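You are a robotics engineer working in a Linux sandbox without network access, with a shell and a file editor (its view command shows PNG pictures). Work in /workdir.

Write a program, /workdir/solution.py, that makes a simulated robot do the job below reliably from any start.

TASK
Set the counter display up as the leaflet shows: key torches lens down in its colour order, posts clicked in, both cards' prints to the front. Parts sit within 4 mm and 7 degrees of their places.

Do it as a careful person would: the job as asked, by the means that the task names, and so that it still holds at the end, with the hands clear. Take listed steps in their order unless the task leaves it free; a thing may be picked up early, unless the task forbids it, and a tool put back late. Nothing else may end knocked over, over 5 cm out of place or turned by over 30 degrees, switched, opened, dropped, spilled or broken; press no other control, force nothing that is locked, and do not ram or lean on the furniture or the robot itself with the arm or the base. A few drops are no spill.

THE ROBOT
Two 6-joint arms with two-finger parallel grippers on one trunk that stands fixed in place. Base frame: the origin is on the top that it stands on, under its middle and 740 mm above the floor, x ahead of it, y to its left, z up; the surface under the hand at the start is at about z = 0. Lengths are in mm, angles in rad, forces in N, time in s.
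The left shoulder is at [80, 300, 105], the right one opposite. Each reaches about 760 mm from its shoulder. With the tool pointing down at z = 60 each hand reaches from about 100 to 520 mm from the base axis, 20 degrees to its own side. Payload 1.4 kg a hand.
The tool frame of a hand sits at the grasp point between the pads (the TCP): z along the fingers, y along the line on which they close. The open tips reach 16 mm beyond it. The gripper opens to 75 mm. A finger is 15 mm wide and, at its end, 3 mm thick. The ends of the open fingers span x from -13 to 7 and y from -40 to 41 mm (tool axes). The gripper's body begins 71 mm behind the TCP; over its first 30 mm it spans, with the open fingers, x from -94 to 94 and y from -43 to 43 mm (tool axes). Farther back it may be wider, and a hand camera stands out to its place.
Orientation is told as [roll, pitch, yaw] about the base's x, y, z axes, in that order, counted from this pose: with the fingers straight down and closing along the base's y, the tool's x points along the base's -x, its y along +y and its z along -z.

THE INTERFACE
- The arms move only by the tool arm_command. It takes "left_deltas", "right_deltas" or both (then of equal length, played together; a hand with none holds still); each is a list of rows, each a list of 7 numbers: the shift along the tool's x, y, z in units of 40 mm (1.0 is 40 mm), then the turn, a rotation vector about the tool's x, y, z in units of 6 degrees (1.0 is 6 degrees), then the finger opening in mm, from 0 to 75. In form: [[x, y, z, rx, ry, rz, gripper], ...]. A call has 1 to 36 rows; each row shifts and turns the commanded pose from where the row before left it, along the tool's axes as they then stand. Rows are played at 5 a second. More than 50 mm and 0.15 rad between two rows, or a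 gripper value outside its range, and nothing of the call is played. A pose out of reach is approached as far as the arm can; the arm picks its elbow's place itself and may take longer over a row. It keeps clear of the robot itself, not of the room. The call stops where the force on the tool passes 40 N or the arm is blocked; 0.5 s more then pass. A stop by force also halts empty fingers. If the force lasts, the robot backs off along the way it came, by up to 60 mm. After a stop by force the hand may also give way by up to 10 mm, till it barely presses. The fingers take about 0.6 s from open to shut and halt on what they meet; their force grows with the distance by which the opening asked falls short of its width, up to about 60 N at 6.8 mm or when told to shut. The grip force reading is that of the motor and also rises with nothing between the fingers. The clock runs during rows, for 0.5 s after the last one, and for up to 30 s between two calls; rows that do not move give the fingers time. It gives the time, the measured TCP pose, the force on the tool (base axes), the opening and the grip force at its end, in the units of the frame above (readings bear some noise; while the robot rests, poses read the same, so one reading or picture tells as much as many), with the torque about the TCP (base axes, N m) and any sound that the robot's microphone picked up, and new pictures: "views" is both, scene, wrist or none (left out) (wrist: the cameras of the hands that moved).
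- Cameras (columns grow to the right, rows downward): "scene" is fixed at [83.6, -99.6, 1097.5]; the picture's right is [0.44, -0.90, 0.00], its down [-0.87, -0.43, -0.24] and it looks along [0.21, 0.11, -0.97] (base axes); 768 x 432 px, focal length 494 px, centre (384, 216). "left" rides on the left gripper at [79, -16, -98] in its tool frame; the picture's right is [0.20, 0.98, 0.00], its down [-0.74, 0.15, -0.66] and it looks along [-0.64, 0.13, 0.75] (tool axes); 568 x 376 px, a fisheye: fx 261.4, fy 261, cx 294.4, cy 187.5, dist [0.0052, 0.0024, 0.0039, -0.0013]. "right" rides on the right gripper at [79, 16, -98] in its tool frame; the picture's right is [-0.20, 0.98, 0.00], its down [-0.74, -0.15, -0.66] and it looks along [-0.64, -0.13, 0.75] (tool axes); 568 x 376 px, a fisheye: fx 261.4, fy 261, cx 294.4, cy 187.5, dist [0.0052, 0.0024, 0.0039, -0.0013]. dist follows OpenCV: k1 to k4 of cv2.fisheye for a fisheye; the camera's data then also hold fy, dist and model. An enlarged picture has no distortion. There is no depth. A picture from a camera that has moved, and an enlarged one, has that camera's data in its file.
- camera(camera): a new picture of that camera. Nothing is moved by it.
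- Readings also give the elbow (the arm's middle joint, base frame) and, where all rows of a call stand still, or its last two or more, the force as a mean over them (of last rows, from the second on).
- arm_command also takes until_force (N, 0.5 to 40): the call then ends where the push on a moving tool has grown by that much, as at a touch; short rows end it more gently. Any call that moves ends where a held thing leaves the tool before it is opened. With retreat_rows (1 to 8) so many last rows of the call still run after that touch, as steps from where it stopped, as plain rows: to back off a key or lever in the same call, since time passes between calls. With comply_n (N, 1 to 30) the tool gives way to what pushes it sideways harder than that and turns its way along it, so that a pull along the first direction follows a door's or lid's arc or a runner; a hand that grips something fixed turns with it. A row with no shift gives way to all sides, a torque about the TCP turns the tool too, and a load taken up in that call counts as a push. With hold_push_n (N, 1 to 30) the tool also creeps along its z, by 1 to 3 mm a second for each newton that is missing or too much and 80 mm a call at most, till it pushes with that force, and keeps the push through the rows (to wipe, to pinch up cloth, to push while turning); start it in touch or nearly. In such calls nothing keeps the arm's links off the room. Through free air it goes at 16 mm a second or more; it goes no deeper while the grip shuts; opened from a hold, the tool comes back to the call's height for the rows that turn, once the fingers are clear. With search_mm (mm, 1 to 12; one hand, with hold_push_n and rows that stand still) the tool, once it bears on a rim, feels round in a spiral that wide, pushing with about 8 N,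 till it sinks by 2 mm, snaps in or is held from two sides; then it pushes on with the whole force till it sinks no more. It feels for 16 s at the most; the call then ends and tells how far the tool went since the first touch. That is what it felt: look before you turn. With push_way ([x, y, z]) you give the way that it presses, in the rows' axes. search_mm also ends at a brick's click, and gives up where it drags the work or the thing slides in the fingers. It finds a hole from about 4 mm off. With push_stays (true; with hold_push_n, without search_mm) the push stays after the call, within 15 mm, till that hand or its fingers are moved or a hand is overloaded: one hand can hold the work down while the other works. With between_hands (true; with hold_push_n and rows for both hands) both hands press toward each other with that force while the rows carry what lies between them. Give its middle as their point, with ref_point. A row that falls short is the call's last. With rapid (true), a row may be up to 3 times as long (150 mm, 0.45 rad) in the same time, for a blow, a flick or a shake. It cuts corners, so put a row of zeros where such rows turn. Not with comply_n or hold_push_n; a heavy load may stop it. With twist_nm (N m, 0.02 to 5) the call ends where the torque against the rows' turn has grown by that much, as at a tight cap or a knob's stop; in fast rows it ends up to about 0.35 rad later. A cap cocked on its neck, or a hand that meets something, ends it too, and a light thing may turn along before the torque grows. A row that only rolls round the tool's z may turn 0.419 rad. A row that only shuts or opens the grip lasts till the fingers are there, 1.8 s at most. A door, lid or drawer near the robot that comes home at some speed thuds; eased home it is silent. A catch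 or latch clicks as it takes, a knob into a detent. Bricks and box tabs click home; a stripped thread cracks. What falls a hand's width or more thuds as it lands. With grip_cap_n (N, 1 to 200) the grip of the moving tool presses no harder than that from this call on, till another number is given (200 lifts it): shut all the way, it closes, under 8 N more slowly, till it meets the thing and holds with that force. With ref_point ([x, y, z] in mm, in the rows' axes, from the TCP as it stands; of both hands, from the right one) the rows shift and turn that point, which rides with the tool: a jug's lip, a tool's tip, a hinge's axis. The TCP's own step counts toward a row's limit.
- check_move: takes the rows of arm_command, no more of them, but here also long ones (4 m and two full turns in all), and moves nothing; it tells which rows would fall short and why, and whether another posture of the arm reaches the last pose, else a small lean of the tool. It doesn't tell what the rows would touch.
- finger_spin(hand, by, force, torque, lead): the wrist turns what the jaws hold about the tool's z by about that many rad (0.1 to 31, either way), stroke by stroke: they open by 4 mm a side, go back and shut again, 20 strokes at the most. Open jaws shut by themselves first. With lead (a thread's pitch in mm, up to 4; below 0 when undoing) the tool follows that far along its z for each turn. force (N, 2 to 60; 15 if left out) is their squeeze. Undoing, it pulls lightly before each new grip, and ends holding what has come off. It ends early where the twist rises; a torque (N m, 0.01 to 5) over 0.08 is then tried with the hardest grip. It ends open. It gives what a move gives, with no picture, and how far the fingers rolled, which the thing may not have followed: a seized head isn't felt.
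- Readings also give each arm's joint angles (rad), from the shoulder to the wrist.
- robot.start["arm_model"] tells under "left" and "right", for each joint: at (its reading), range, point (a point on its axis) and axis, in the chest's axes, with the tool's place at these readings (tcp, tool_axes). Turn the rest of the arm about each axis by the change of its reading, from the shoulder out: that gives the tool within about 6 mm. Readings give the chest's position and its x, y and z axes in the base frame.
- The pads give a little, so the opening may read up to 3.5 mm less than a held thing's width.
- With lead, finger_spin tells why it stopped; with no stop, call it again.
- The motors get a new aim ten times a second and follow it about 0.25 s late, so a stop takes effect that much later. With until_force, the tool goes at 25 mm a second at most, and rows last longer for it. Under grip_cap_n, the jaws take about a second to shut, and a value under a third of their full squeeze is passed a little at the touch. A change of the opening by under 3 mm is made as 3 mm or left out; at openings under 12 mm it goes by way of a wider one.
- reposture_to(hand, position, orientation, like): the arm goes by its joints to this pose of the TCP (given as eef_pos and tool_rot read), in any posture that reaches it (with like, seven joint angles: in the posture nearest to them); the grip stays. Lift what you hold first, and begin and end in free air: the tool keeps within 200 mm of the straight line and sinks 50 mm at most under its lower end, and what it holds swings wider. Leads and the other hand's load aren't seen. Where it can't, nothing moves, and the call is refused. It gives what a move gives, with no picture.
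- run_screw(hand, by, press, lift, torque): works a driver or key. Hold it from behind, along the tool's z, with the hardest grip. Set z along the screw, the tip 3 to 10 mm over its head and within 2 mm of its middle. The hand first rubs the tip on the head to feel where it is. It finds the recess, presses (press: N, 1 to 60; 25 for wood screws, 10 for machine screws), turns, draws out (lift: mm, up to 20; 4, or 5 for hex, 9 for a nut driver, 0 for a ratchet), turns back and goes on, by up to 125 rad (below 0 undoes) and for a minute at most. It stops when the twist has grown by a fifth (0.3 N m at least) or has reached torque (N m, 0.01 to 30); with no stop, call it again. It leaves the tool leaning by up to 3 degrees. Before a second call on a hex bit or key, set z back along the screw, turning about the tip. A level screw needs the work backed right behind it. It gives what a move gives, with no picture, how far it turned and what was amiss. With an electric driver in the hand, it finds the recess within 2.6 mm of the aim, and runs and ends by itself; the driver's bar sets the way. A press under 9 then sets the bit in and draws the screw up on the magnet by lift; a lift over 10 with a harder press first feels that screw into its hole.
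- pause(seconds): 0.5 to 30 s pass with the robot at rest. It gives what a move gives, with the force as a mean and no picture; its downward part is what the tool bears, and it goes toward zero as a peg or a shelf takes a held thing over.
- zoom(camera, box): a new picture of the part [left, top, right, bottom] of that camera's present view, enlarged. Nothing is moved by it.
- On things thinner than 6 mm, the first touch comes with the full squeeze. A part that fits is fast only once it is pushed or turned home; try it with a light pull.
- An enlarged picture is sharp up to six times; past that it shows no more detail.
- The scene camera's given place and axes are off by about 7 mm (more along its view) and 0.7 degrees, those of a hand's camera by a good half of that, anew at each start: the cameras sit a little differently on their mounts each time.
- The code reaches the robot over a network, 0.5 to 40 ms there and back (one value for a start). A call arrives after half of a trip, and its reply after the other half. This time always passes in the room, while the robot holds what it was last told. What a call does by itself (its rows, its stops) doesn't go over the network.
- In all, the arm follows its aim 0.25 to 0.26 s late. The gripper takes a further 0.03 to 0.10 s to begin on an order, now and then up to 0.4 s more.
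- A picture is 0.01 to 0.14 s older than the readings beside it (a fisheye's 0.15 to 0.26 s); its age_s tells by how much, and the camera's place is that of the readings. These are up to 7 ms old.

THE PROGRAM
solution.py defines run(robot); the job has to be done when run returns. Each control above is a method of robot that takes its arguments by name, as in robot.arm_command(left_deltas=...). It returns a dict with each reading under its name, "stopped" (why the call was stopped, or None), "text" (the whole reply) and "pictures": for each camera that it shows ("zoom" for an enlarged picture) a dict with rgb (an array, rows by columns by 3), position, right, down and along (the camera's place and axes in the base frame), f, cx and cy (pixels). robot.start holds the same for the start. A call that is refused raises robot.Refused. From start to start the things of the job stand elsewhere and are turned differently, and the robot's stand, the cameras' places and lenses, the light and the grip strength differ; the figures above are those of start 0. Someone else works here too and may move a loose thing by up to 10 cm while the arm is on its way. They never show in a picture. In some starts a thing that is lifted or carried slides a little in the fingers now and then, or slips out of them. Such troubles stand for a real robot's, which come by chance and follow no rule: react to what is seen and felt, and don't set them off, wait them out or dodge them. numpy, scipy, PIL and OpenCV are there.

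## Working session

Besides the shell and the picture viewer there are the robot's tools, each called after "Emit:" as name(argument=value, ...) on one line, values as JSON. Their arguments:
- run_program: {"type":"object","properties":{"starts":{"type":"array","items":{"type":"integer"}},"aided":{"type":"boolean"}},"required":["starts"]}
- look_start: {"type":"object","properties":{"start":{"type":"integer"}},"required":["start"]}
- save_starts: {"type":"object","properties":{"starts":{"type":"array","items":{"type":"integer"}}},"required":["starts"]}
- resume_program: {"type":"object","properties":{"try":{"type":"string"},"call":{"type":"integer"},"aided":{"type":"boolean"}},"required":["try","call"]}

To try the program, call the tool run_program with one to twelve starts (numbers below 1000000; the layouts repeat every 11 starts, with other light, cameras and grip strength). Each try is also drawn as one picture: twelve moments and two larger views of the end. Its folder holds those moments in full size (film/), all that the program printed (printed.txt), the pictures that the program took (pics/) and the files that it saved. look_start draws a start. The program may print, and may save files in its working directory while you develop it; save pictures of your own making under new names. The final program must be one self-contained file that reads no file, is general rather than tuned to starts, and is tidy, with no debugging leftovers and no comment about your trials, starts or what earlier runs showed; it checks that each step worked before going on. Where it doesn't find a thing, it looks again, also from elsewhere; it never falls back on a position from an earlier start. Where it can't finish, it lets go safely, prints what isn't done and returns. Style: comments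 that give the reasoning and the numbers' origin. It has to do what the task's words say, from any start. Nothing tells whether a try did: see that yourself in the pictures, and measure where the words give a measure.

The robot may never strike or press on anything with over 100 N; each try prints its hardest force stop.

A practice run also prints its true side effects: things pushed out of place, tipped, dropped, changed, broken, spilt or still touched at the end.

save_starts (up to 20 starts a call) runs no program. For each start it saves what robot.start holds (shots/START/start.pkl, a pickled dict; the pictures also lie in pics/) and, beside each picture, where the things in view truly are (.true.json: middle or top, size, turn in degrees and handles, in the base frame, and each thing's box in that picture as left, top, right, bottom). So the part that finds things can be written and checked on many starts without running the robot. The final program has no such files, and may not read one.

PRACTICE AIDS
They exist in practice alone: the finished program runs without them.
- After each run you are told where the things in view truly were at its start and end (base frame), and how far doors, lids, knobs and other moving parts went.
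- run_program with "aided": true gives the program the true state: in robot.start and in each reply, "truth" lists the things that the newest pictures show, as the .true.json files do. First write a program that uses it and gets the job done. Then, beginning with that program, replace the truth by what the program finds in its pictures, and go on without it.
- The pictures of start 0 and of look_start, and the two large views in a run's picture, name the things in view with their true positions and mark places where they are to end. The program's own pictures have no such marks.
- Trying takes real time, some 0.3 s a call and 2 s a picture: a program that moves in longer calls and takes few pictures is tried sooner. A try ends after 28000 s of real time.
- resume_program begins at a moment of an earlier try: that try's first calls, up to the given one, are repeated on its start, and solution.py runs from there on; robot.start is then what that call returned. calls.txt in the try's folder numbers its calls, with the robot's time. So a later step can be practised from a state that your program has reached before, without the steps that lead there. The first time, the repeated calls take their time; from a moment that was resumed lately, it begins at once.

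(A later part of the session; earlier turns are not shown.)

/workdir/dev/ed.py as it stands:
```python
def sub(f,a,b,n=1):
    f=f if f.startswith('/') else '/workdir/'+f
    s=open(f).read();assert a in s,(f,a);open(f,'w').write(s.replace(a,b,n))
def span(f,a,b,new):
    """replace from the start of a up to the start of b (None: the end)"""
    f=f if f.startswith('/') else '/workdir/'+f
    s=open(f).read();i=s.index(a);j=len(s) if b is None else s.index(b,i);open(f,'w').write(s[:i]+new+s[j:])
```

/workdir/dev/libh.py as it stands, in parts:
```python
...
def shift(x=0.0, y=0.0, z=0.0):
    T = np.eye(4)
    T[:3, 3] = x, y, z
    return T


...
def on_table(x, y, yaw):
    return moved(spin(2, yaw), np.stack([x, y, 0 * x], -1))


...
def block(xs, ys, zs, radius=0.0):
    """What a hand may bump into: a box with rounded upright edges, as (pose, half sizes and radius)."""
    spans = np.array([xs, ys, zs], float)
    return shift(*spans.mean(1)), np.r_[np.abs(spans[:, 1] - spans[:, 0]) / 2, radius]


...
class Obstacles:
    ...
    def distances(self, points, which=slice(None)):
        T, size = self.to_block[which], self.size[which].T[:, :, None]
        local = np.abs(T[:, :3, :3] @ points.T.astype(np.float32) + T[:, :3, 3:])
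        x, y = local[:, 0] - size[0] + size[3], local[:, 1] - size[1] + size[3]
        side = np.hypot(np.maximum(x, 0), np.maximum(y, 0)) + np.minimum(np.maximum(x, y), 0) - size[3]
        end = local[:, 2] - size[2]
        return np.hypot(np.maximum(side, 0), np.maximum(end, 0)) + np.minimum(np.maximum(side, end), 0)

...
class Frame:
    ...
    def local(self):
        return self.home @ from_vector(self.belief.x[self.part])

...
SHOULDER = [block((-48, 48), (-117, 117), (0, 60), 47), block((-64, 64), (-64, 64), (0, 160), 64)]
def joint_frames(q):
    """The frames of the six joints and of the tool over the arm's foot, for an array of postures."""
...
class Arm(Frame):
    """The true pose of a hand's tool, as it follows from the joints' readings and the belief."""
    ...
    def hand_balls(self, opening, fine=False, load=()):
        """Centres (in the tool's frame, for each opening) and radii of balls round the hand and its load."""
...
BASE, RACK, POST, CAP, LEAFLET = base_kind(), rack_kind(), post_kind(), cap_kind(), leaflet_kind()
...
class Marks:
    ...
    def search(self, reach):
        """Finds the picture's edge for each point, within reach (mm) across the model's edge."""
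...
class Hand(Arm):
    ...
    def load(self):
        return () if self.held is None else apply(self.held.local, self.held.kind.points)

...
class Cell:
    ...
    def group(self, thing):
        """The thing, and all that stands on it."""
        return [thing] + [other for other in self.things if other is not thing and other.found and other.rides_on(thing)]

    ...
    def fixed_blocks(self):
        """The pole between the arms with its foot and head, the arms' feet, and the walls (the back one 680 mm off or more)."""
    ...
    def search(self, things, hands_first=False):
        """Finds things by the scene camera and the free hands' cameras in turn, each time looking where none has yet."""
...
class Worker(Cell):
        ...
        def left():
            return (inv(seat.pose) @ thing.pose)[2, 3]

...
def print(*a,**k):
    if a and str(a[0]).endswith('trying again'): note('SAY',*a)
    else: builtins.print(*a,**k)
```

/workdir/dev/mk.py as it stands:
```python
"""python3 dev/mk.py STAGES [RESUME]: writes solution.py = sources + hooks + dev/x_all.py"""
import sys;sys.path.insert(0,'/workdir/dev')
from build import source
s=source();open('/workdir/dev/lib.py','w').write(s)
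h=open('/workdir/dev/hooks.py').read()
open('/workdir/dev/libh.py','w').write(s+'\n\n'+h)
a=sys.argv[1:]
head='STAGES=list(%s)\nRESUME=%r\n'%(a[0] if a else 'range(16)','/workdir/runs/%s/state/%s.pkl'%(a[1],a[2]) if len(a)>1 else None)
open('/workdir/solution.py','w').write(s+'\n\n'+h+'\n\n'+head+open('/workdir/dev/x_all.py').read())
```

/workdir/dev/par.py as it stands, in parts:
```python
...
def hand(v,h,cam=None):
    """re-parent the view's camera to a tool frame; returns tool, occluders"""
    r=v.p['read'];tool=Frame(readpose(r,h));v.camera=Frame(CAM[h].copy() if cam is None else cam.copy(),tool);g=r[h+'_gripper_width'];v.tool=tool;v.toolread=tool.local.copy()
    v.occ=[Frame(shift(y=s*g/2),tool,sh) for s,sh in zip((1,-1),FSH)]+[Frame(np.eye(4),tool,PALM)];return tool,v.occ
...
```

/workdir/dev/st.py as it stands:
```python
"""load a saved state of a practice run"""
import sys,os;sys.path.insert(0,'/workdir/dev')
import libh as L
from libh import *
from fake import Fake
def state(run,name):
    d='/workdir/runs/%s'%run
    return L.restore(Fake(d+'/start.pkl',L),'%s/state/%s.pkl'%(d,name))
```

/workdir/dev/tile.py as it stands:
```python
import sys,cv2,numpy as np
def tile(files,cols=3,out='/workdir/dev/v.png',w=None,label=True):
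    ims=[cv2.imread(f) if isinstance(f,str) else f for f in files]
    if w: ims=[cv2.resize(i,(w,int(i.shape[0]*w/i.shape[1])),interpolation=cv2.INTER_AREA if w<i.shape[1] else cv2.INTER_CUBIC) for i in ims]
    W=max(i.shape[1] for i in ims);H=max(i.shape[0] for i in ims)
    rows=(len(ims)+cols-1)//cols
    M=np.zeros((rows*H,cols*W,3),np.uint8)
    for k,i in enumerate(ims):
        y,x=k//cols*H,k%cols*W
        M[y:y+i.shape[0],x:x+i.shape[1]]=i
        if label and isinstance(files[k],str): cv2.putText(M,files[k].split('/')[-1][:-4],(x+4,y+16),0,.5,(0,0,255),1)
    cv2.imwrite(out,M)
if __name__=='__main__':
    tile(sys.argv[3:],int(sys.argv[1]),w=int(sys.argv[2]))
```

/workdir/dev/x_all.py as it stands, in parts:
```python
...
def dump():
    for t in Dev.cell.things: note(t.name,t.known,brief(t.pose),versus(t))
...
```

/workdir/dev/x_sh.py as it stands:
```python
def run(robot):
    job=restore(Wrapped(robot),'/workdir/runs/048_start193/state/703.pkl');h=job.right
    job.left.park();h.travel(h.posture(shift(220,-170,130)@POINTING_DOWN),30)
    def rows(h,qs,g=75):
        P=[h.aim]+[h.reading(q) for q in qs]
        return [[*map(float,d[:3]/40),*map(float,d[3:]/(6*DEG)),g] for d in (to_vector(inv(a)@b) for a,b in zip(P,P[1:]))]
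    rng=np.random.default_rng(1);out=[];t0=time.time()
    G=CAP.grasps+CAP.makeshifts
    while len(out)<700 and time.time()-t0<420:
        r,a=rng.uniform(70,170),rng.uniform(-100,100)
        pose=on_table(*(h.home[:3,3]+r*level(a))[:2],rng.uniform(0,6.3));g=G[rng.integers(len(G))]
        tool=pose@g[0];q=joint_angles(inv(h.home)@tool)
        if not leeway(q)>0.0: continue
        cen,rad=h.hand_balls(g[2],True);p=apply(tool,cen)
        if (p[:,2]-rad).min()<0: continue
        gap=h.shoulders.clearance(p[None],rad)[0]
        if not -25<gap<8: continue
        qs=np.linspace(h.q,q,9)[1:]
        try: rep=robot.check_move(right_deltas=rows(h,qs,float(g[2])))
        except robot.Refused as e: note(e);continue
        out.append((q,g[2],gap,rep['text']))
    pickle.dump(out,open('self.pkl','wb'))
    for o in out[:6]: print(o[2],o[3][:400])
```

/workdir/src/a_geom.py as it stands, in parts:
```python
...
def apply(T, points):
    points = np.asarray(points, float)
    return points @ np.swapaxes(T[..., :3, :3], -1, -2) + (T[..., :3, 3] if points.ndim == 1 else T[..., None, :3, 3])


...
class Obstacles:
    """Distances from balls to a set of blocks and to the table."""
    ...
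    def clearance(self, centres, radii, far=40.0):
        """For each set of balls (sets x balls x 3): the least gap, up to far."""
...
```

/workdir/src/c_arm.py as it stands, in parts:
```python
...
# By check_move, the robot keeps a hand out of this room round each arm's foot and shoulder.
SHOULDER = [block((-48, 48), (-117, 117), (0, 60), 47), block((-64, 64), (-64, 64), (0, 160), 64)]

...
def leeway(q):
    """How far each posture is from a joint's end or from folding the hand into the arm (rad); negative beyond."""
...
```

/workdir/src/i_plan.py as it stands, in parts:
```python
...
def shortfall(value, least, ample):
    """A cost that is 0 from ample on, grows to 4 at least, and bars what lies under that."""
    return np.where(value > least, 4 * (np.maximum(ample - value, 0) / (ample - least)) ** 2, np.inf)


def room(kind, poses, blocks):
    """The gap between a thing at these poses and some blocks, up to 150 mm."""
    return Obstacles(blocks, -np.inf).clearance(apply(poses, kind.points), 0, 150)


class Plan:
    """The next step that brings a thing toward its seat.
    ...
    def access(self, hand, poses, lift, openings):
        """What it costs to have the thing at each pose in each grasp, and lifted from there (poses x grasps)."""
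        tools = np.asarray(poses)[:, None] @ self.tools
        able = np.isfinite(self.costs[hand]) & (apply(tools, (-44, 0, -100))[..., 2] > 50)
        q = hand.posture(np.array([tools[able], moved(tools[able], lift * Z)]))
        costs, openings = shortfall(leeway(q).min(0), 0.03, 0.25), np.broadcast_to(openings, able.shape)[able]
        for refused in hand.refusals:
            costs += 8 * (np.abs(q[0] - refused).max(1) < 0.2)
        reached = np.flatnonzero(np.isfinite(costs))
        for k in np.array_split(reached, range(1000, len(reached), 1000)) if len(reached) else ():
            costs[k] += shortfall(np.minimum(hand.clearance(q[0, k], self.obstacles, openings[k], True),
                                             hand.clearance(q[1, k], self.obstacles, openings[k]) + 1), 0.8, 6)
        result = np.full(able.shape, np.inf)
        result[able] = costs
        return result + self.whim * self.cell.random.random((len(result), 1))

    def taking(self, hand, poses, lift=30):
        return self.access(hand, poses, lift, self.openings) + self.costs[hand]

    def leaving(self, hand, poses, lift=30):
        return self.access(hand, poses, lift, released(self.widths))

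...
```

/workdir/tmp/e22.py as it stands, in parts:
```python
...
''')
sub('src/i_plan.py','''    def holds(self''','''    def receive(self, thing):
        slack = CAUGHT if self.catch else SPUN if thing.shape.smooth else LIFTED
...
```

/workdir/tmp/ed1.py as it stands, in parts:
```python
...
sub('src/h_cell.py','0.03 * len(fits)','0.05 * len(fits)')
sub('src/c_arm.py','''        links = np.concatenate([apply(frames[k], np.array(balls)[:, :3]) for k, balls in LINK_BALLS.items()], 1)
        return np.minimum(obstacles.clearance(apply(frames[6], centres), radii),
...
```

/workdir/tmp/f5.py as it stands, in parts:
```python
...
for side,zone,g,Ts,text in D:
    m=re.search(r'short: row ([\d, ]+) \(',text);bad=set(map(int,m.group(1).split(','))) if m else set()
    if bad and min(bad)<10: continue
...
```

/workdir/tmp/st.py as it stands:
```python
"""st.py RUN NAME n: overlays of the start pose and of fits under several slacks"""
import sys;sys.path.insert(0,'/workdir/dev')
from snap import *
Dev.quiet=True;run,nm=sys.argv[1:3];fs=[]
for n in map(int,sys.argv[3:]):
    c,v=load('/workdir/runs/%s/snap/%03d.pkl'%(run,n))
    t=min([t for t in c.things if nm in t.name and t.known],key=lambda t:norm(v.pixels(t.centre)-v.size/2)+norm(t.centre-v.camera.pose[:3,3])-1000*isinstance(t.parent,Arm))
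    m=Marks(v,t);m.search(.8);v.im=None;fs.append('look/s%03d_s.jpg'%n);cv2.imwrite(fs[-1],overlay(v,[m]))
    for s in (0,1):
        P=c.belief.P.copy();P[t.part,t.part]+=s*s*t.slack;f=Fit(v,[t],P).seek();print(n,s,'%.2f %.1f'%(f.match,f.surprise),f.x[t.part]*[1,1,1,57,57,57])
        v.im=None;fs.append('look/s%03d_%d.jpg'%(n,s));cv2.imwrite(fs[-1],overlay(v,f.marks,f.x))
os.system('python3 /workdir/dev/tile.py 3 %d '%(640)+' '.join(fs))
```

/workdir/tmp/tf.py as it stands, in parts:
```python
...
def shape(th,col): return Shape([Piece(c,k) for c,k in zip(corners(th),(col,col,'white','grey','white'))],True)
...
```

```bash
cd /workdir && cat > tmp/sh.py <<'E'
import sys,re;sys.path.insert(0,'/workdir/dev')
from st import *
job=state('048_start193','703');h=job.right
out=pickle.load(open('/workdir/runs/049_start193/self.pkl','rb'))
gap=np.array([o[2] for o in out]);ok=np.array(['every row' in o[3] or '8' not in re.search(r'row ([\d, ]+)',o[3]).group(1) for o in out])
print(len(out),ok.mean())
for a in range(-26,8,2):
    m=(gap>=a)&(gap<a+2);print(a,m.sum(),'%.2f'%ok[m].mean())
from collections import Counter
print(Counter(re.sub(r'[-\d.]+','#',o[3].split('(')[-1])[:60] for o in out))
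# which hand part and which block
for o,k in zip(out,ok):
    pass
rows=[]
for (q,op,g,t),k in zip(out,ok):
    cen,rad=h.hand_balls(op,True);p=apply(joint_frames(q)[6],cen)
    ds=np.array([[Obstacles([b],-np.inf).clearance(p[None,i:i+1],rad[i:i+1])[0] for i in range(len(p))] for b in SHOULDER]) if False else None
    rows.append((p,rad,k,q,op))
pickle.dump(rows,open('/workdir/tmp/shrows.pkl','wb'))
E
python3 tmp/sh.py; sed -n '/^class Obstacles/,/^class\|^def /p' src/a_geom.py; grep -n "def block" -A8 src/a_geom.py
```

```text
700 0.47
-26 4 0.00
-24 48 0.00
-22 40 0.00
-20 47 0.02
-18 36 0.03
-16 48 0.02
-14 46 0.17
-12 36 0.28
-10 49 0.41
-8 49 0.53
-6 42 0.67
-4 50 0.82
-2 49 0.94
0 40 0.97
2 42 0.88
4 32 0.97
6 42 0.95
Counter({"row #: the arm would meet the robot's body; short by # mm an": 372, 'every row is in reach': 328})
class Obstacles:
    """Distances from balls to a set of blocks and to the table."""

    def __init__(self, blocks, floor=0.0):
        self.to_block = inv(np.array([b[0] for b in blocks])).astype(np.float32)
        self.size = np.array([b[1] for b in blocks], np.float32)
        self.floor = floor

    def distances(self, points, which=slice(None)):
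        T, size = self.to_block[which], self.size[which].T[:, :, None]
        local = np.abs(T[:, :3, :3] @ points.T.astype(np.float32) + T[:, :3, 3:])
        x, y = local[:, 0] - size[0] + size[3], local[:, 1] - size[1] + size[3]
        side = np.hypot(np.maximum(x, 0), np.maximum(y, 0)) + np.minimum(np.maximum(x, y), 0) - size[3]
        end = local[:, 2] - size[2]
        return np.hypot(np.maximum(side, 0), np.maximum(end, 0)) + np.minimum(np.maximum(side, end), 0)

    def clearance(self, centres, radii, far=40.0):
        """For each set of balls (sets x balls x 3): the least gap, up to far."""
        gap = np.minimum((centres[..., 2] - radii).min(1) - self.floor, far)
        middle = centres.mean(1)
        extent = (norm(centres - middle[:, None], axis=2) + radii).max(1)
        near = self.distances(middle) - extent < far
        for k in np.flatnonzero(near.any(1)):
            d = self.distances(centres[near[k]].reshape(-1, 3), slice(k, k + 1)).reshape(-1, centres.shape[1])
            gap[near[k]] = np.minimum(gap[near[k]], (d - radii).min(1))
        return gap
149:def block(xs, ys, zs, radius=0.0):
150-    """What a hand may bump into: a box with rounded upright edges, as (pose, half sizes and radius)."""
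151-    spans = np.array([xs, ys, zs], float)
152-    return shift(*spans.mean(1)), np.r_[np.abs(spans[:, 1] - spans[:, 0]) / 2, radius]
153-
154-
155-def placed(T, blocks):
156-    return [(T @ pose, size) for pose, size in blocks]
157-
```

```bash
cd /workdir && cat > tmp/sh2.py <<'E'
import sys,re;sys.path.insert(0,'/workdir/dev')
from st import *
rows=pickle.load(open('/workdir/tmp/shrows.pkl','rb'))
P=np.array([r[0] for r in rows]);rad=rows[0][1];ok=np.array([r[2] for r in rows]);n=len(Arm.FINE)
print(P.shape,n)
zs=np.r_[Arm.FINE[:,2],Arm.FINE[:,2]]
cats={'tip':np.flatnonzero(zs>2),'mid':np.flatnonzero((zs<=2)&(zs>-30)),'root':np.flatnonzero(zs<=-30),'palm':np.arange(2*n,2*n+12),'body':np.arange(2*n+12,2*n+22),'cam':np.arange(2*n+22,2*n+26)}
D={}
for j,b in enumerate(SHOULDER):
    d=Obstacles([b],-np.inf).distances(P.reshape(-1,3))[0].reshape(P.shape[:2])-rad
    for c,i in cats.items(): D[j,c]=d[:,i].min(1)
keys=list(D);M=np.array([D[k] for k in keys]).T
am=M.argmin(1);g=M.min(1)
for j,k in enumerate(keys):
    m=am==j
    if m.sum(): print(k,m.sum(),'ok: min gap %s'%np.sort(g[m&ok])[:5].round(),'bad: max gap',np.sort(g[m&~ok])[-5:].round())
# offsets per category
off=np.zeros(len(keys))
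def err(off): 
    gg=(M+off).min(1);return np.log1p(np.exp(-np.where(ok,gg,-gg)/1.5)).clip(0,3).sum()
for it in range(6):
    for j in range(len(keys)):
        c=np.arange(-10,40,1.);e=[err(np.where(np.arange(len(keys))==j,v,off))+0.01*abs(v) for v in c];off[j]=c[np.argmin(e)]
gg=(M+off).min(1);print(dict(zip(keys,off)),((gg>0)!=ok).mean())
for a in range(-16,16,2):
    m=(gg>=a)&(gg<a+2);print(a,m.sum(),'%.2f'%ok[m].mean())
E
python3 tmp/sh2.py
```

```text
(700, 354, 3) 164
(0, 'tip') 60 ok: min gap [-12. -12. -12. -11. -11.] bad: max gap [-11. -10.  -4.  -1.   1.]
(0, 'mid') 138 ok: min gap [-11. -10. -10. -10. -10.] bad: max gap [-10.  -9.  -9.  -7.  -6.]
(0, 'root') 197 ok: min gap [-13. -11. -10. -10.  -9.] bad: max gap [-6. -5. -5. -5.  3.]
(0, 'palm') 18 ok: min gap [-16.  -7.  -6.  -4.  -2.] bad: max gap [-21. -14.  -9.  -9.  -8.]
(0, 'body') 19 ok: min gap [-16. -14. -13.  -9.  -8.] bad: max gap [-18. -18. -17. -16. -14.]
(0, 'cam') 17 ok: min gap [-10.  -9.  -9.  -6.  -2.] bad: max gap [-20. -18. -13. -11. -10.]
(1, 'root') 15 ok: min gap [-9. -2. -2. -1.  3.] bad: max gap [-14.  -9.  -7.  -1.   3.]
(1, 'palm') 46 ok: min gap [-10. -10.  -7.  -7.  -7.] bad: max gap [-3. -2.  3.  3.  4.]
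(1, 'body') 99 ok: min gap [-20. -13. -13. -10.  -9.] bad: max gap [-6. -5. -5. -4. -4.]
(1, 'cam') 91 ok: min gap [-7. -3. -3. -3. -3.] bad: max gap [-2. -0.  4.  7.  8.]
{(0, 'tip'): np.float64(16.0), (0, 'mid'): np.float64(9.0), (0, 'root'): np.float64(8.0), (0, 'palm'): np.float64(7.0), (0, 'body'): np.float64(10.0), (0, 'cam'): np.float64(12.0), (1, 'tip'): np.float64(2.0), (1, 'mid'): np.float64(4.0), (1, 'root'): np.float64(8.0), (1, 'palm'): np.float64(4.0), (1, 'body'): np.float64(10.0), (1, 'cam'): np.float64(3.0)} 0.10428571428571429
-16 35 0.03
-14 46 0.00
-12 47 0.00
-10 37 0.03
-8 45 0.07
-6 51 0.14
-4 40 0.20
-2 45 0.38
0 50 0.64
2 46 0.83
4 46 1.00
6 50 0.90
8 37 0.97
10 34 0.91
12 23 1.00
14 27 1.00
```

```bash
cd /workdir && cat > tmp/sh3.py <<'E'
import sys,re;sys.path.insert(0,'/workdir/dev')
from st import *
from scipy.optimize import minimize
rows=pickle.load(open('/workdir/tmp/shrows.pkl','rb'))
P=np.array([r[0] for r in rows]);rad=rows[0][1];ok=np.array([r[2] for r in rows]);n=len(Arm.FINE)
print(P.shape,len(rad),n)
def gaps(p):
    hx,hy,top,r,R,T=p
    return Obstacles([block((-hx,hx),(-hy,hy),(-50,top),min(r,hx)),block((-R,R),(-R,R),(0,T),R)],-np.inf).clearance(P,rad)
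def err(p):
    gg=gaps(p);return np.log1p(np.exp(-np.where(ok,gg,-gg)/1.5)).clip(0,4).sum()
p=np.array([48,117,60,47,64,160.])
for it in range(4):
    for j in range(6):
        c=p[j]+np.array([-12,-8,-4,-2,-1,0,1,2,4,8,12]);e=[err(np.where(np.arange(6)==j,v,p)) for v in c];p[j]=c[np.argmin(e)]
    print(p,min(e),((gaps(p)>0)!=ok).mean())
for pp in (p,(42,111,60,41,64,160),(42,111,50,41,62,160)):
    gg=gaps(pp);print(pp,' '.join('%d:%.2f'%(a,ok[(gg>=a)&(gg<a+2)].mean()) for a in range(-10,12,2)))
E
python3 tmp/sh3.py
```

```text
(700, 354, 3) 354 164
[ 36. 105.  61.  39.  60. 148.] 208.31292659174494 0.12
[ 34. 105.  63.  35.  59. 147.] 203.50968493566785 0.12
[ 33. 105.  63.  33.  59. 147.] 202.68491011262472 0.12142857142857143
[ 33. 105.  63.  33.  59. 147.] 202.68491011262472 0.12142857142857143
[ 33. 105.  63.  33.  59. 147.] -10:0.00 -8:0.10 -6:0.07 -4:0.23 -2:0.46 0:0.52 2:0.77 4:0.93 6:0.97 8:0.89 10:0.97
(42, 111, 60, 41, 64, 160) -10:0.15 -8:0.26 -6:0.44 -4:0.65 -2:0.89 0:0.96 2:0.90 4:0.94 6:0.92 8:0.95 10:1.00
(42, 111, 50, 41, 62, 160) -10:0.15 -8:0.16 -6:0.27 -4:0.35 -2:0.62 0:0.81 2:0.89 4:0.90 6:0.94 8:0.95 10:1.00
```

```bash
cd /workdir && cat > tmp/map.py <<'E'
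import sys;sys.path.insert(0,'/workdir/dev')
from st import *
job=state('048_start193','703');h=job.right
name=sys.argv[1]
th={'cap':job.caps[1],'torch':job.torches[0]}[name]
th.seat=None
for t in job.things:
    if t is not th and t.kind is not LEAFLET: t.found=False
job.lost={}
th.found=True
rng=np.random.default_rng(0)
xs=np.arange(-20,141,10);ys=np.arange(200,-201,-20)
print('    ',' '.join('%3d'%x for x in xs))
rest=th.kind.rests[0];c=apply(rest,th.kind.shape.centre)
plan=Plan(job,th)
for y in ys:
    row=[]
    for x in xs:
        poses=on_table(h.local[0,3]+x+np.zeros(8),h.local[1,3]+y+np.zeros(8),np.arange(8)*np.pi/(8 if name=='cap' else 4)+0.1)@shift(*-c[:2])@rest
        free=room(th.kind,poses,job.fixed_blocks())>8
        if not free.any(): row.append('  #');continue
        poses=poses[free]
        cost=np.min([np.minimum(plan.taking(k,poses),plan.leaving(k,poses)+plan.costs[k]+3).min(1) for k in job.hands.values()],0)
        row.append('%2d%s'%(round(9*np.isfinite(cost).mean()),'*' if (np.isfinite(cost)&(cost>38)).any() else ' '))
    print('%4d'%y,' '.join(row))
E
python3 tmp/map.py cap
python3 - <<'E'
import sys;sys.path.insert(0,'dev')
from ed import *
sub('src/c_arm.py','block((-48, 48), (-117, 117), (0, 60), 47)','block((-42, 42), (-111, 111), (0, 60), 41)')
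sub('src/i_plan.py','''def room(kind, poses, blocks):''','''def squeeze_cost(value, last, least, ample):
    """Like shortfall, but what lies between last and least is still tried when nothing else is left."""
    return np.minimum(shortfall(value, least, ample), 40 + shortfall(value, last, least))


def room(kind, poses, blocks):''')
sub('src/i_plan.py','costs, openings = shortfall(leeway(q).min(0), 0.03, 0.25), ','costs, openings = squeeze_cost(leeway(q).min(0), 0.005, 0.03, 0.25), ')
sub('src/i_plan.py','''            costs[k] += shortfall(np.minimum(hand.clearance(q[0, k], self.obstacles, openings[k], True),
                                             hand.clearance(q[1, k], self.obstacles, openings[k]) + 1), 0.8, 6)''','''            costs[k] += squeeze_cost(np.minimum(hand.clearance(q[0, k], self.obstacles, openings[k], True),
                                                hand.clearance(q[1, k], self.obstacles, openings[k]) + 1), -2, 0.8, 6)''')
E
python3 dev/mk.py; sed -i 's/^job=state\(.*\)$/job=state\1\nfor k in job.hands.values(): k.shoulders=Obstacles(placed(k.home, SHOULDER) + placed(shift(y=-2 * k.home[1, 3]) @ k.home, SHOULDER), -np.inf)/' tmp/map.py;  python3 tmp/map.py cap
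```

```text
     -20 -10   0  10  20  30  40  50  60  70  80  90 100 110 120 130 140
 200  9   9   9   9   9   9   9   9   9   9   9   9   9   9   9   9   9 
 180  9   9   9   9   9   9   9   9   9   9   9   9   9   9   9   9   9 
 160  9   9   9   9   9   9   9   9   9   9   9   9   9   9   9   9   9 
 140  9   9   9   9   9   9   9   9   9   9   9   9   9   9   9   9   9 
 120   #   #   #   #   #   #  9   9   9   9   9   9   9   9   9   9   9 
 100   #   #   #   #   #   #   #   #  9   9   9   9   9   9   9   9   9 
  80   #   #   #   #   #   #   #   #  6   9   9   9   9   9   9   9   9 
  60   #   #   #   #   #   #   #   #  0   4   8   9   9   9   9   9   9 
  40   #   #   #   #   #   #   #   #  0   0   6   9   9   9   9   9   9 
  20   #   #   #   #   #   #   #   #  0   0   0   4   9   9   9   9   9 
   0   #   #   #   #   #   #   #   #  0   0   0   7   9   9   9   9   9 
 -20   #   #   #   #   #   #   #   #  0   0   0   4   9   9   9   9   9 
 -40   #   #   #   #   #   #   #   #  0   0   0   4   9   9   9   9   9 
 -60   #   #   #   #   #   #   #   #  0   0   2   9   9   9   9   9   9 
 -80   #   #   #   #   #   #   #   #  0   7   9   9   9   9   9   9   9 
-100   #   #   #   #   #   #   #   #  9   9   9   9   9   9   9   9   9 
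-120   #   #   #   #   #   #  9   9   9   9   9   9   9   9   9   9   9 
-140  9   9   9   9   9   9   9   9   9   9   9   9   9   9   9   9   9 
-160  9   9   9   9   9   9   9   9   9   9   9   9   9   9   9   9   9 
-180  9   9   9   9   9   9   9   9   9   9   9   9   9   9   9   9   9 
-200  9   9   9   9   9   9   9   9   9   9   9   9   9   9   9   9   9 
     -20 -10   0  10  20  30  40  50  60  70  80  90 100 110 120 130 140
 200  9   9   9   9   9   9   9   9   9   9   9   9   9   9   9   9   9 
 180  9   9   9   9   9   9   9   9   9   9   9   9   9   9   9   9   9 
 160  9   9   9   9   9   9   9   9   9   9   9   9   9   9   9   9   9 
 140  9   9   9   9   9   9   9   9   9   9   9   9   9   9   9   9   9 
 120   #   #   #   #   #   #  9   9   9   9   9   9   9   9   9   9   9 
 100   #   #   #   #   #   #   #   #  9   9   9   9   9   9   9   9   9 
  80   #   #   #   #   #   #   #   #  9*  9   9   9   9   9   9   9   9 
  60   #   #   #   #   #   #   #   #  3*  9*  9*  9   9   9   9   9   9 
  40   #   #   #   #   #   #   #   #  0   0   8*  9   9   9   9   9   9 
  20   #   #   #   #   #   #   #   #  0   0   2*  7*  9   9   9   9   9 
   0   #   #   #   #   #   #   #   #  0   0   0   7   9   9   9   9   9 
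 -20   #   #   #   #   #   #   #   #  0   0   2*  6*  9   9   9   9   9 
 -40   #   #   #   #   #   #   #   #  0   0   3*  9*  9   9   9   9   9 
 -60   #   #   #   #   #   #   #   #  0   0   9*  9   9   9   9   9   9 
 -80   #   #   #   #   #   #   #   #  9*  9*  9   9   9   9   9   9   9 
-100   #   #   #   #   #   #   #   #  9   9   9   9   9   9   9   9   9 
-120   #   #   #   #   #   #  9   9   9   9   9   9   9   9   9   9   9 
-140  9   9   9   9   9   9   9   9   9   9   9   9   9   9   9   9   9 
-160  9   9   9   9   9   9   9   9   9   9   9   9   9   9   9   9   9 
-180  9   9   9   9   9   9   9   9   9   9   9   9   9   9   9   9   9 
-200  9   9   9   9   9   9   9   9   9   9   9   9   9   9   9   9   9 
```

```bash
cd /workdir && sed -i 's/^def squeeze_cost/def strain/; s/squeeze_cost(leeway/strain(leeway/' src/i_plan.py && python3 - <<'E'
import sys;sys.path.insert(0,'dev')
from ed import *
sub('src/i_plan.py','''            costs[k] += squeeze_cost(np.minimum(hand.clearance(q[0, k], self.obstacles, openings[k], True),
                                                hand.clearance(q[1, k], self.obstacles, openings[k]) + 1), -2, 0.8, 6)''','''            costs[k] += strain(np.minimum(hand.clearance(q[0, k], self.obstacles, openings[k], True),
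                                          hand.clearance(q[1, k], self.obstacles, openings[k]) + 1), -2, 0.8, 6)''')
E
grep -n "strain" src/*.py; python3 dev/mk.py "range(13,16)" 048_start193 703; echo "LIMIT=3000" >> solution.py; python3 -c "import runpy;runpy.run_path('solution.py')"
```

```text
src/i_plan.py:37:def strain(value, last, least, ample):
src/i_plan.py:78:        costs, openings = strain(leeway(q).min(0), 0.005, 0.03, 0.25), np.broadcast_to(openings, able.shape)[able]
src/i_plan.py:83:            costs[k] += strain(np.minimum(hand.clearance(q[0, k], self.obstacles, openings[k], True),
```

Emit:
resume_program(try="048_start193", call=703)

```text
start 193: the program ran to its end; ended at 1302 s after 177 calls; force stops 0; side effects: none; picture: runs/050_start193/film.png
truly, at the start (base frame, mm): display base middle [358.0, -270.0, 15.0], turned 164.0 degrees; low step middle [138.0, -498.0, 12.0], turned 130.0 degrees; key torch middle [369.0, -13.0, 11.0], turned 83.0 degrees; key torch middle [281.0, -110.0, 11.0], turned 71.0 degrees; key torch middle [408.0, 148.0, 11.0], turned 96.0 degrees; key torch middle [225.0, 41.0, 11.0], turned 81.0 degrees; tall step middle [349.0, -521.0, 24.0], turned 68.0 degrees; key torch middle [264.0, -33.0, 11.0], turned 84.0 degrees; key torch middle [468.0, 13.0, 11.0], turned 98.0 degrees; key torch middle [337.0, 68.0, 11.0], turned 74.0 degrees; key torch middle [385.0, -118.0, 11.0], turned 102.0 degrees; post cap middle [129.0, -225.0, 8.0], turned 156.0 degrees; post cap middle [383.0, 246.0, 8.0], turned 77.0 degrees; header card middle [539.0, -538.0, 36.0], turned -103.0 degrees; price card middle [489.0, -526.0, 23.0], turned -103.0 degrees; display post middle [512.0, -429.0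, 84.0], turned -103.0 degrees
truly, at the end (base frame, mm): display base middle [349.0, -279.0, 15.0], turned -167.0 degrees; low step middle [342.0, -251.0, 22.0], turned -167.0 degrees; key torch middle [331.0, -304.0, 74.0], turned -168.0 degrees; key torch middle [284.0, -315.0, 74.0], turned -168.0 degrees; key torch middle [319.0, -256.0, 50.0], turned -168.0 degrees; key torch middle [272.0, -267.0, 50.0], turned -167.0 degrees; tall step middle [354.0, -299.0, 34.0], turned -167.0 degrees; key torch middle [425.0, -282.0, 74.0], turned -167.0 degrees; key torch middle [378.0, -294.0, 74.0], turned -168.0 degrees; key torch middle [412.0, -234.0, 50.0], turned -168.0 degrees; key torch middle [365.0, -246.0, 50.0], turned -168.0 degrees; post cap middle [460.0, -314.0, 165.0], turned 13.0 degrees; post cap middle [265.0, -359.0, 165.0], turned 13.0 degrees; header card middle [362.0, -336.0, 125.0], turned -167.0 degrees; price card middle [335.0, -218.0, 27.0], turned -167.0 degrees; display post middle [459.0, -314.0, 88.0], turned -167.0 degrees
[]
real 367 s; misses 0.5/0 0.8/0 0.4/1 0.5/1 0.3/1 0.6/1 0.6/1 0.7/0 0.6/1 0.8/1 0.1/0 0.1/0 0.4/1 0.3/0 0.5/0 0.8/0
```

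```bash
cd /workdir && cat dev/world.py dev/fake.py; ls tmp/*.py | tr '\n' ' '
```

```text
"""an offline world from the truth of a saved start, for the planner"""
import sys,json,glob;sys.path.insert(0,'/workdir/dev')
import libh as L
from libh import *
from fake import Fake
LEAF={0:(553,125)}
def truth(k):
    out={}
    for j in glob.glob(f'/workdir/shots/{k}/pics/*.true.json'):
        d=json.load(open(j));d=d['things'] if isinstance(d,dict) else d
        for t in d: out[t['name'],tuple(np.round(t['centre']))]=t
    return list(out.values())
def world(k):
    c=Job(Fake(k,L));T=truth(k);Dev.cell=c;s=spread(.3,.02,.02,.3)
    def of(n): return [t for t in T if t['name']==n]
    def flat(t): return on_table(*t['centre'][:2],t['yaw']*DEG)
    R={0:(415,-363,-82),1:(534,-256,-92),2:(529,-472,-93),3:(411,-564,-94),4:(437,-169,-90),5:(488,-566,-61),6:(489,-526,-103),7:(432,-414,-116),8:(373,-379,-114),9:(472,-65,-70),10:(561,-508,-109)}[k]
    c.rack.put(on_table(R[0],R[1],R[2]*DEG),s,NUDGED)
    for t,n in ((c.base,'display base'),(c.low_step,'low step'),(c.tall_step,'tall step')): t.put(flat(of(n)[0]),s,NUDGED)
    for t,x in zip(c.caps,of('post cap')): t.put(flat(x),s,NUDGED)
    r=np.random.default_rng(k)
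    for t,x in zip(c.torches,of('key torch')):
        rest=t.kind.rests[0];t.put(on_table(*x['centre'][:2],r.uniform(-.45,.3))@shift(*-apply(rest,t.shape.centre)[:2])@rest,s,NUDGED)
    ys=[t.centre[1] for t in c.torches if t.known];c.leaflet.put(on_table(553,np.mean(ys)-60,-90*DEG),s,NUDGED)
    c.side_wall=min(-440,R[1]-310);c.far_left=max(ys)+200
    for h in c.hands.values(): h.read(h.reading(h.rest));h.aim=h.reading(h.rest);c.robot.T[h.side]=h.aim
    return c
"""a kinematic stand-in for the robot, to catch plain bugs offline (pictures are blank)"""
import pickle,numpy as np
from scipy.spatial.transform import Rotation
class Fake:
    class Refused(Exception): pass
    def __init__(s,k,L):
        s.L=L;s.start=pickle.load(open(k if isinstance(k,str) else f'/workdir/shots/{k}/start.pkl','rb'));s.T={h:L.pose_in(s.start,h) for h in('left','right')};s.g={h:75 for h in s.T}
        s.cam={h:np.linalg.inv(s.T[h])@L.camera_in(s.start['pictures'][h]) for h in s.T};s.rows=0
    def reply(s):
        r=dict(stopped=None,text='time: 0')
        for h,T in s.T.items():
            r[h+'_eef_pos']=T[:3,3].tolist();r[h+'_tool_rot']=Rotation.from_matrix((T@s.L.POINTING_DOWN)[:3,:3]).as_euler('xyz').tolist();r[h+'_gripper_width']=s.g[h];r[h+'_contact_force']=[0,0,0]
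        return r
    def arm_command(s,**k):
        for h in s.T:
            for r in k.get(h+'_deltas',[]):
                d=np.array(r[:6])*[40,40,40,*[6*s.L.DEG]*3];assert np.linalg.norm(d[:3])<=50 and np.linalg.norm(d[3:])<=.15,d
                s.T[h]=s.T[h]@s.L.from_vector(d);s.g[h]=r[6];s.rows+=1
        return s.reply()
    def pause(s,**k): return s.reply()
    def zoom(s,camera,box):
        C=s.T[camera]@s.cam[camera] if camera!='scene' else s.L.camera_in(s.start['pictures']['scene'])
        return dict(stopped=None,text='',pictures={'zoom':dict(rgb=np.zeros((568,568,3),np.uint8),f=400,cx=284,cy=284,position=C[:3,3],right=C[:3,0],down=C[:3,1],along=C[:3,2])})
tmp/c1.py tmp/cf.py tmp/col.py tmp/cp.py tmp/crop.py tmp/d1.py tmp/d2.py tmp/desc.py tmp/det.py tmp/e1.py tmp/e10.py tmp/e11.py tmp/e2.py tmp/e20.py tmp/e21.py tmp/e22.py tmp/e3.py tmp/e4.py tmp/e5.py tmp/e6.py tmp/e7.py tmp/ev.py tmp/fe.py tmp/g1.py tmp/g2.py tmp/g3.py tmp/k1.py tmp/k2.py tmp/k3.py tmp/k4.py tmp/k5.py tmp/k6.py tmp/late.py tmp/leaf.py tmp/leaf2.py tmp/lf.py tmp/lowstat.py tmp/map.py tmp/mv.py tmp/oa.py tmp/p1.py tmp/p2.py tmp/p3.py tmp/p4.py tmp/p5.py tmp/pb.py tmp/pb2.py tmp/pf.py tmp/ps.py tmp/recst.py tmp/rect.py tmp/rk.py tmp/self.py tmp/sf.py tmp/sh.py tmp/sh2.py tmp/sh3.py tmp/show.py tmp/st.py tmp/stress.py tmp/stress2.py tmp/sv.py tmp/sw.py tmp/t1.py tmp/t10.py tmp/t11.py tmp/t12.py tmp/t2.py tmp/t3.py tmp/t4.py tmp/t5.py tmp/t6.py tmp/t7.py tmp/t8.py tmp/t9.py tmp/te.py tmp/tf.py 
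```

```bash
cd /workdir && cat tmp/stress2.py; echo ------; cat tmp/stress.py | head -70; ls -la tmp/stress*
```

```text
"""re-test the places that failed"""
import sys,re;sys.path.insert(0,'/workdir/dev')
from st import *
L.note=lambda *a:None
txt=open('s_a.txt').read()+open('s_b.txt').read()
for block_ in re.split(r'(?m)^(?=029_)',txt)[1:]:
    run=block_.split()[0];log=open('/workdir/runs/%s/log.txt'%run).read();name=re.findall(r'STATE (\d+)',log[:log.index(' PLAN ')])[-1]
    c=state(run,name);cases={}
    for l in block_.split('\n')[1:]:
        m=re.match(r'\s+(.*) at \[\s*(\S+)\s+(\S+)\]',l)
        if m: cases[m[1],round(float(m[2])),round(float(m[3]))]=[(int(a),int(b)) for a,b in re.findall(r'\((-?\d+),(-?\d+) g',l)]
    for seat,parts in c.places:
        t=min([p for p in parts if p.seat is None or p.parent is c.rack],key=lambda p:norm(p.centre-seat.pose[:3,3]))
        key=(t.name,*map(round,t.centre[:2]));home=t.home.copy();c0=t.centre;out=[]
        for x,y in cases.get(key,[]):
            t.home=moved(home,[x-c0[0],y-c0[1],0]);p=Plan(c,t);v=min(p.picking(h).min() for h in c.hands.values())
            full=''
            if np.isfinite(v) and len(sys.argv)>1:
                t0=time.time()
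                try: r=p.next_step(seat);full='/%.0f(%.0fs)'%(p.cost,time.time()-t0)
                except NoWay: full='/NOWAY'
            out.append('(%d,%d):%.1f%s'%(x,y,v,full))
        if out: print(run,key,'yaw %.0f'%(yaw_of(home)/DEG),*out,flush=True)
        t.home=home;t.put(seat.pose,LIFTED/2,LIFTED,seat.parent);t.seat=seat
------
"""which displaced things cannot be picked? stress.py N run..."""
import sys,re;sys.path.insert(0,'/workdir/dev')
from st import *
L.note=lambda *a:None
N=int(sys.argv[1]);rnd=np.random.default_rng(1)
for run in sys.argv[2:]:
    names=re.findall(r'STATE (\d+)',open('/workdir/runs/%s/log.txt'%run).read())
    log=open('/workdir/runs/%s/log.txt'%run).read();first=log.index(' PLAN ')
    name=re.findall(r'STATE (\d+)',log[:first])[-1]
    c=state(run,name);out=[]
    for seat,parts in c.places:
        free=[p for p in parts if p.seat is None or p.parent is c.rack]
        t=min(free,key=lambda p:norm(p.centre-seat.pose[:3,3]))
        if t.parent is None:
            home=t.home.copy();bad=[];n=0
            while n<N:
                a,r=rnd.uniform(0,6.28),rnd.uniform(30,100);t.home=moved(home,[r*np.cos(a),r*np.sin(a),0])
                if room(t.kind,t.pose[None],c.thing_blocks([t])+c.fixed_blocks()[:2]+c.fixed_blocks()[3:4]+c.fixed_blocks()[5:9])[0]<8 or not on_table_top(t.centre): continue
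                n+=1;p=Plan(c,t)
                if not any(np.isfinite(p.picking(h)).any() for h in c.hands.values()): bad.append('(%.0f,%.0f g%.0f)'%(*t.centre[:2],room(t.kind,t.pose[None],c.thing_blocks([t]))[0]))
            t.home=home
            if bad: out.append('   %s at %s: %d/%d %s'%(t.name,t.centre[:2].round(),len(bad),N,' '.join(bad[:6])))
        t.put(seat.pose,LIFTED/2,LIFTED,seat.parent);t.seat=seat
    print(run,'layout',int(run.split('start')[1])%11,'base',brief(c.base.pose));print('\n'.join(out),flush=True)
-rw-r--r-- 1 agent agent 1544 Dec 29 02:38 tmp/stress.py
-rw-r--r-- 1 agent agent 1441 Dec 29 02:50 tmp/stress2.py
```

```bash
cd /workdir && cp -r src keep/src_w18a && cat src/b_belief.py && for k in 182 183 184 185 186 187 188 189 190 191 192; do grep -m1 "\] leaflet True" runs/048_start$k/log.txt | cut -d']' -f2; done; grep "torch True" runs/048_start187/log.txt | head -8 | cut -d']' -f2;  grep "torch True" runs/048_start190/log.txt | head -8 | cut -d']' -f2
```

```text
# ----------------------------------------------------------------------------
# What is believed: one Kalman filter over all poses and calibrations
# ----------------------------------------------------------------------------
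class Belief:
    """The errors of all poses, with their joint covariance.

    The hands lie some degrees from where they are read, and the parts' lead-ins are under 2 mm wide. In one
    filter every look at a part also calibrates the arm that looks, and a held part and its seat that show in
    the same picture are known to each other much better than either is known in the room."""

    def __init__(self):
        self.x, self.P = np.zeros(0), np.zeros((0, 0))

    def add(self, sigma):
        first = len(self.x)
        self.x = np.r_[self.x, np.zeros(len(sigma))]
        self.P = block_diag(self.P, np.diag(np.square(sigma)))
        return slice(first, len(self.x))

    def fade(self, part, keep, covariance):
        """Keeps a share of what is known of some errors; the rest is drawn anew with that covariance."""
        self.x[part] *= keep
        self.P[part] *= keep
        self.P[:, part] *= keep
        self.P[part, part] += (1 - keep ** 2) * covariance


def spread(xy, z, lean, yaw):
    """Standard deviations of a pose, from mm and degrees."""
    return np.array([xy, xy, z, lean * DEG, lean * DEG, yaw * DEG])


# How far a thing may have gone unseen: on the table, in a seat, and in the fingers (the tool's axes).
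NUDGED = spread(4, 0.02, 0.02, 4)
ASKEW = spread(4, 3, 3, 4)  # fallen on something else
LIFTED = spread(0.7, 3, 1.5, 1)
SPUN = spread(0.7, 3, 1.5, 8)  # a round foot in a cup
CAUGHT = spread(0.2, 0.1, 0.4, 0.3)  # a post that has clicked in
SLID = np.array([3, 0.5, 3, 1.5 * DEG, 5 * DEG, 1.5 * DEG])


class Frame:
    """An uncertain pose that may ride on a parent's."""

    def __init__(self, belief, home, sigma, parent=None):
        self.belief, self.home, self.parent = belief, home, parent
        self.part, self.found = belief.add(sigma), True

    @property
    def local(self):
        return self.home @ from_vector(self.belief.x[self.part])

    @property
    def pose(self):
        return self.local if self.parent is None else self.parent.pose @ self.local

    def twists(self):
        """How the pose moves with each of the belief's errors (6 x errors, in the room's axes)."""
        A = np.zeros((6, len(self.belief.x))) if self.parent is None else self.parent.twists()
        A[:, self.part] = twist_map(self.pose)
        return A

    def rides_on(self, other):
        return self is other or (self.parent is not None and self.parent.rides_on(other))

    @property
    def known(self):
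        return self.found and (self.parent is None or self.parent.known)


class Thing(Frame):
    """A loose part of some kind. Its slack is how far it may have gone unseen from where it is believed."""

    def __init__(self, belief, kind):
        super().__init__(belief, np.eye(4), np.ones(6))
        self.kind, self.shape, self.name = kind, kind.shape, kind.name
        self.found, self.slack, self.seat, self.fell = False, np.eye(6), None, False

    @property
    def centre(self):
        return apply(self.pose, self.shape.centre)

    def covariance(self, sigma, about=None):
        """Deviations along and about a frame (else the room's axes at the thing's middle), as a covariance."""
        B = twist_map(inv(self.pose) @ (shift(*self.centre) if about is None else about)) * sigma
        return B @ B.T

    def put(self, pose, sigma, slack, parent=None, about=None):
        """Forgets where the thing was; from now on it is at this pose, on the table or on a parent."""
        self.parent, self.home = parent, pose if parent is None else inv(parent.pose) @ pose
        self.found, self.seat = True, None
        self.belief.fade(self.part, 0.0, np.zeros((6, 6)))
        self.belief.P[self.part, self.part] = self.covariance(sigma, about)
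        self.slack = self.covariance(slack, about)

    def turn_over(self, T):
        """Takes the thing to lie the other way round, by a turn that leaves its outline where it is."""
        belief, A = self.belief, twist_map(inv(T))
        self.home, belief.x[self.part] = self.local @ T, 0
        belief.P[self.part] = A @ belief.P[self.part]
        belief.P[:, self.part] = belief.P[:, self.part] @ A.T

    def doubt(self, P, times):
        P[self.part, self.part] += times ** 2 * self.slack

    @property
    def stack(self):
        """The thing and all that it stands on, the lowest first."""
        return (self.parent.stack if isinstance(self.parent, Thing) else []) + [self]

    def blocks(self):
        return placed(self.pose, self.kind.blocks)
 leaflet True (536 -82 0 | -0 -0 -93) 
 leaflet True (498 -35 0 | -0 -0 -90) 
 leaflet True (499 187 0 | -0 -0 -90) 
 leaflet True (492 432 0 | -0 -0 -96) 
 leaflet True (523 -2 0 | -0 -0 -94) 
 leaflet True (551 119 0 | -0 -0 -88) 
 leaflet True (545 129 -0 | 0 0 -90) 
 leaflet True (516 -106 0 | -0 -0 -81) 
 leaflet True (547 -72 0 | -0 -0 -94) 
 leaflet True (487 360 0 | -0 -0 -97) 
 leaflet True (515 -179 0 | -0 -0 -83) 
 red torch True (344 188 13 | 101 -75 66) 
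 yellow torch True (157 38 13 | 101 -75 61) 
 green torch True (232 97 13 | 101 -75 90) 
 purple torch True (364 293 13 | 101 -75 69) 
 red torch True (203 326 13 | 101 -75 88) 
 yellow torch True (379 86 13 | 101 -75 95) 
 green torch True (452 190 13 | 101 -75 99) 
 purple torch True (229 239 13 | 101 -75 87) 
 red torch True (355 -26 13 | 101 -75 74) 
 yellow torch True (254 -93 13 | 101 -75 84) 
 green torch True (256 25 13 | 101 -75 60) 
 purple torch True (135 30 13 | 101 -75 69) 
 red torch True (311 144 13 | 101 -75 47) 
 yellow torch True (375 -102 13 | 101 -75 83) 
 green torch True (450 154 13 | 101 -75 31) 
 purple torch True (439 -39 13 | 101 -75 88) 
```

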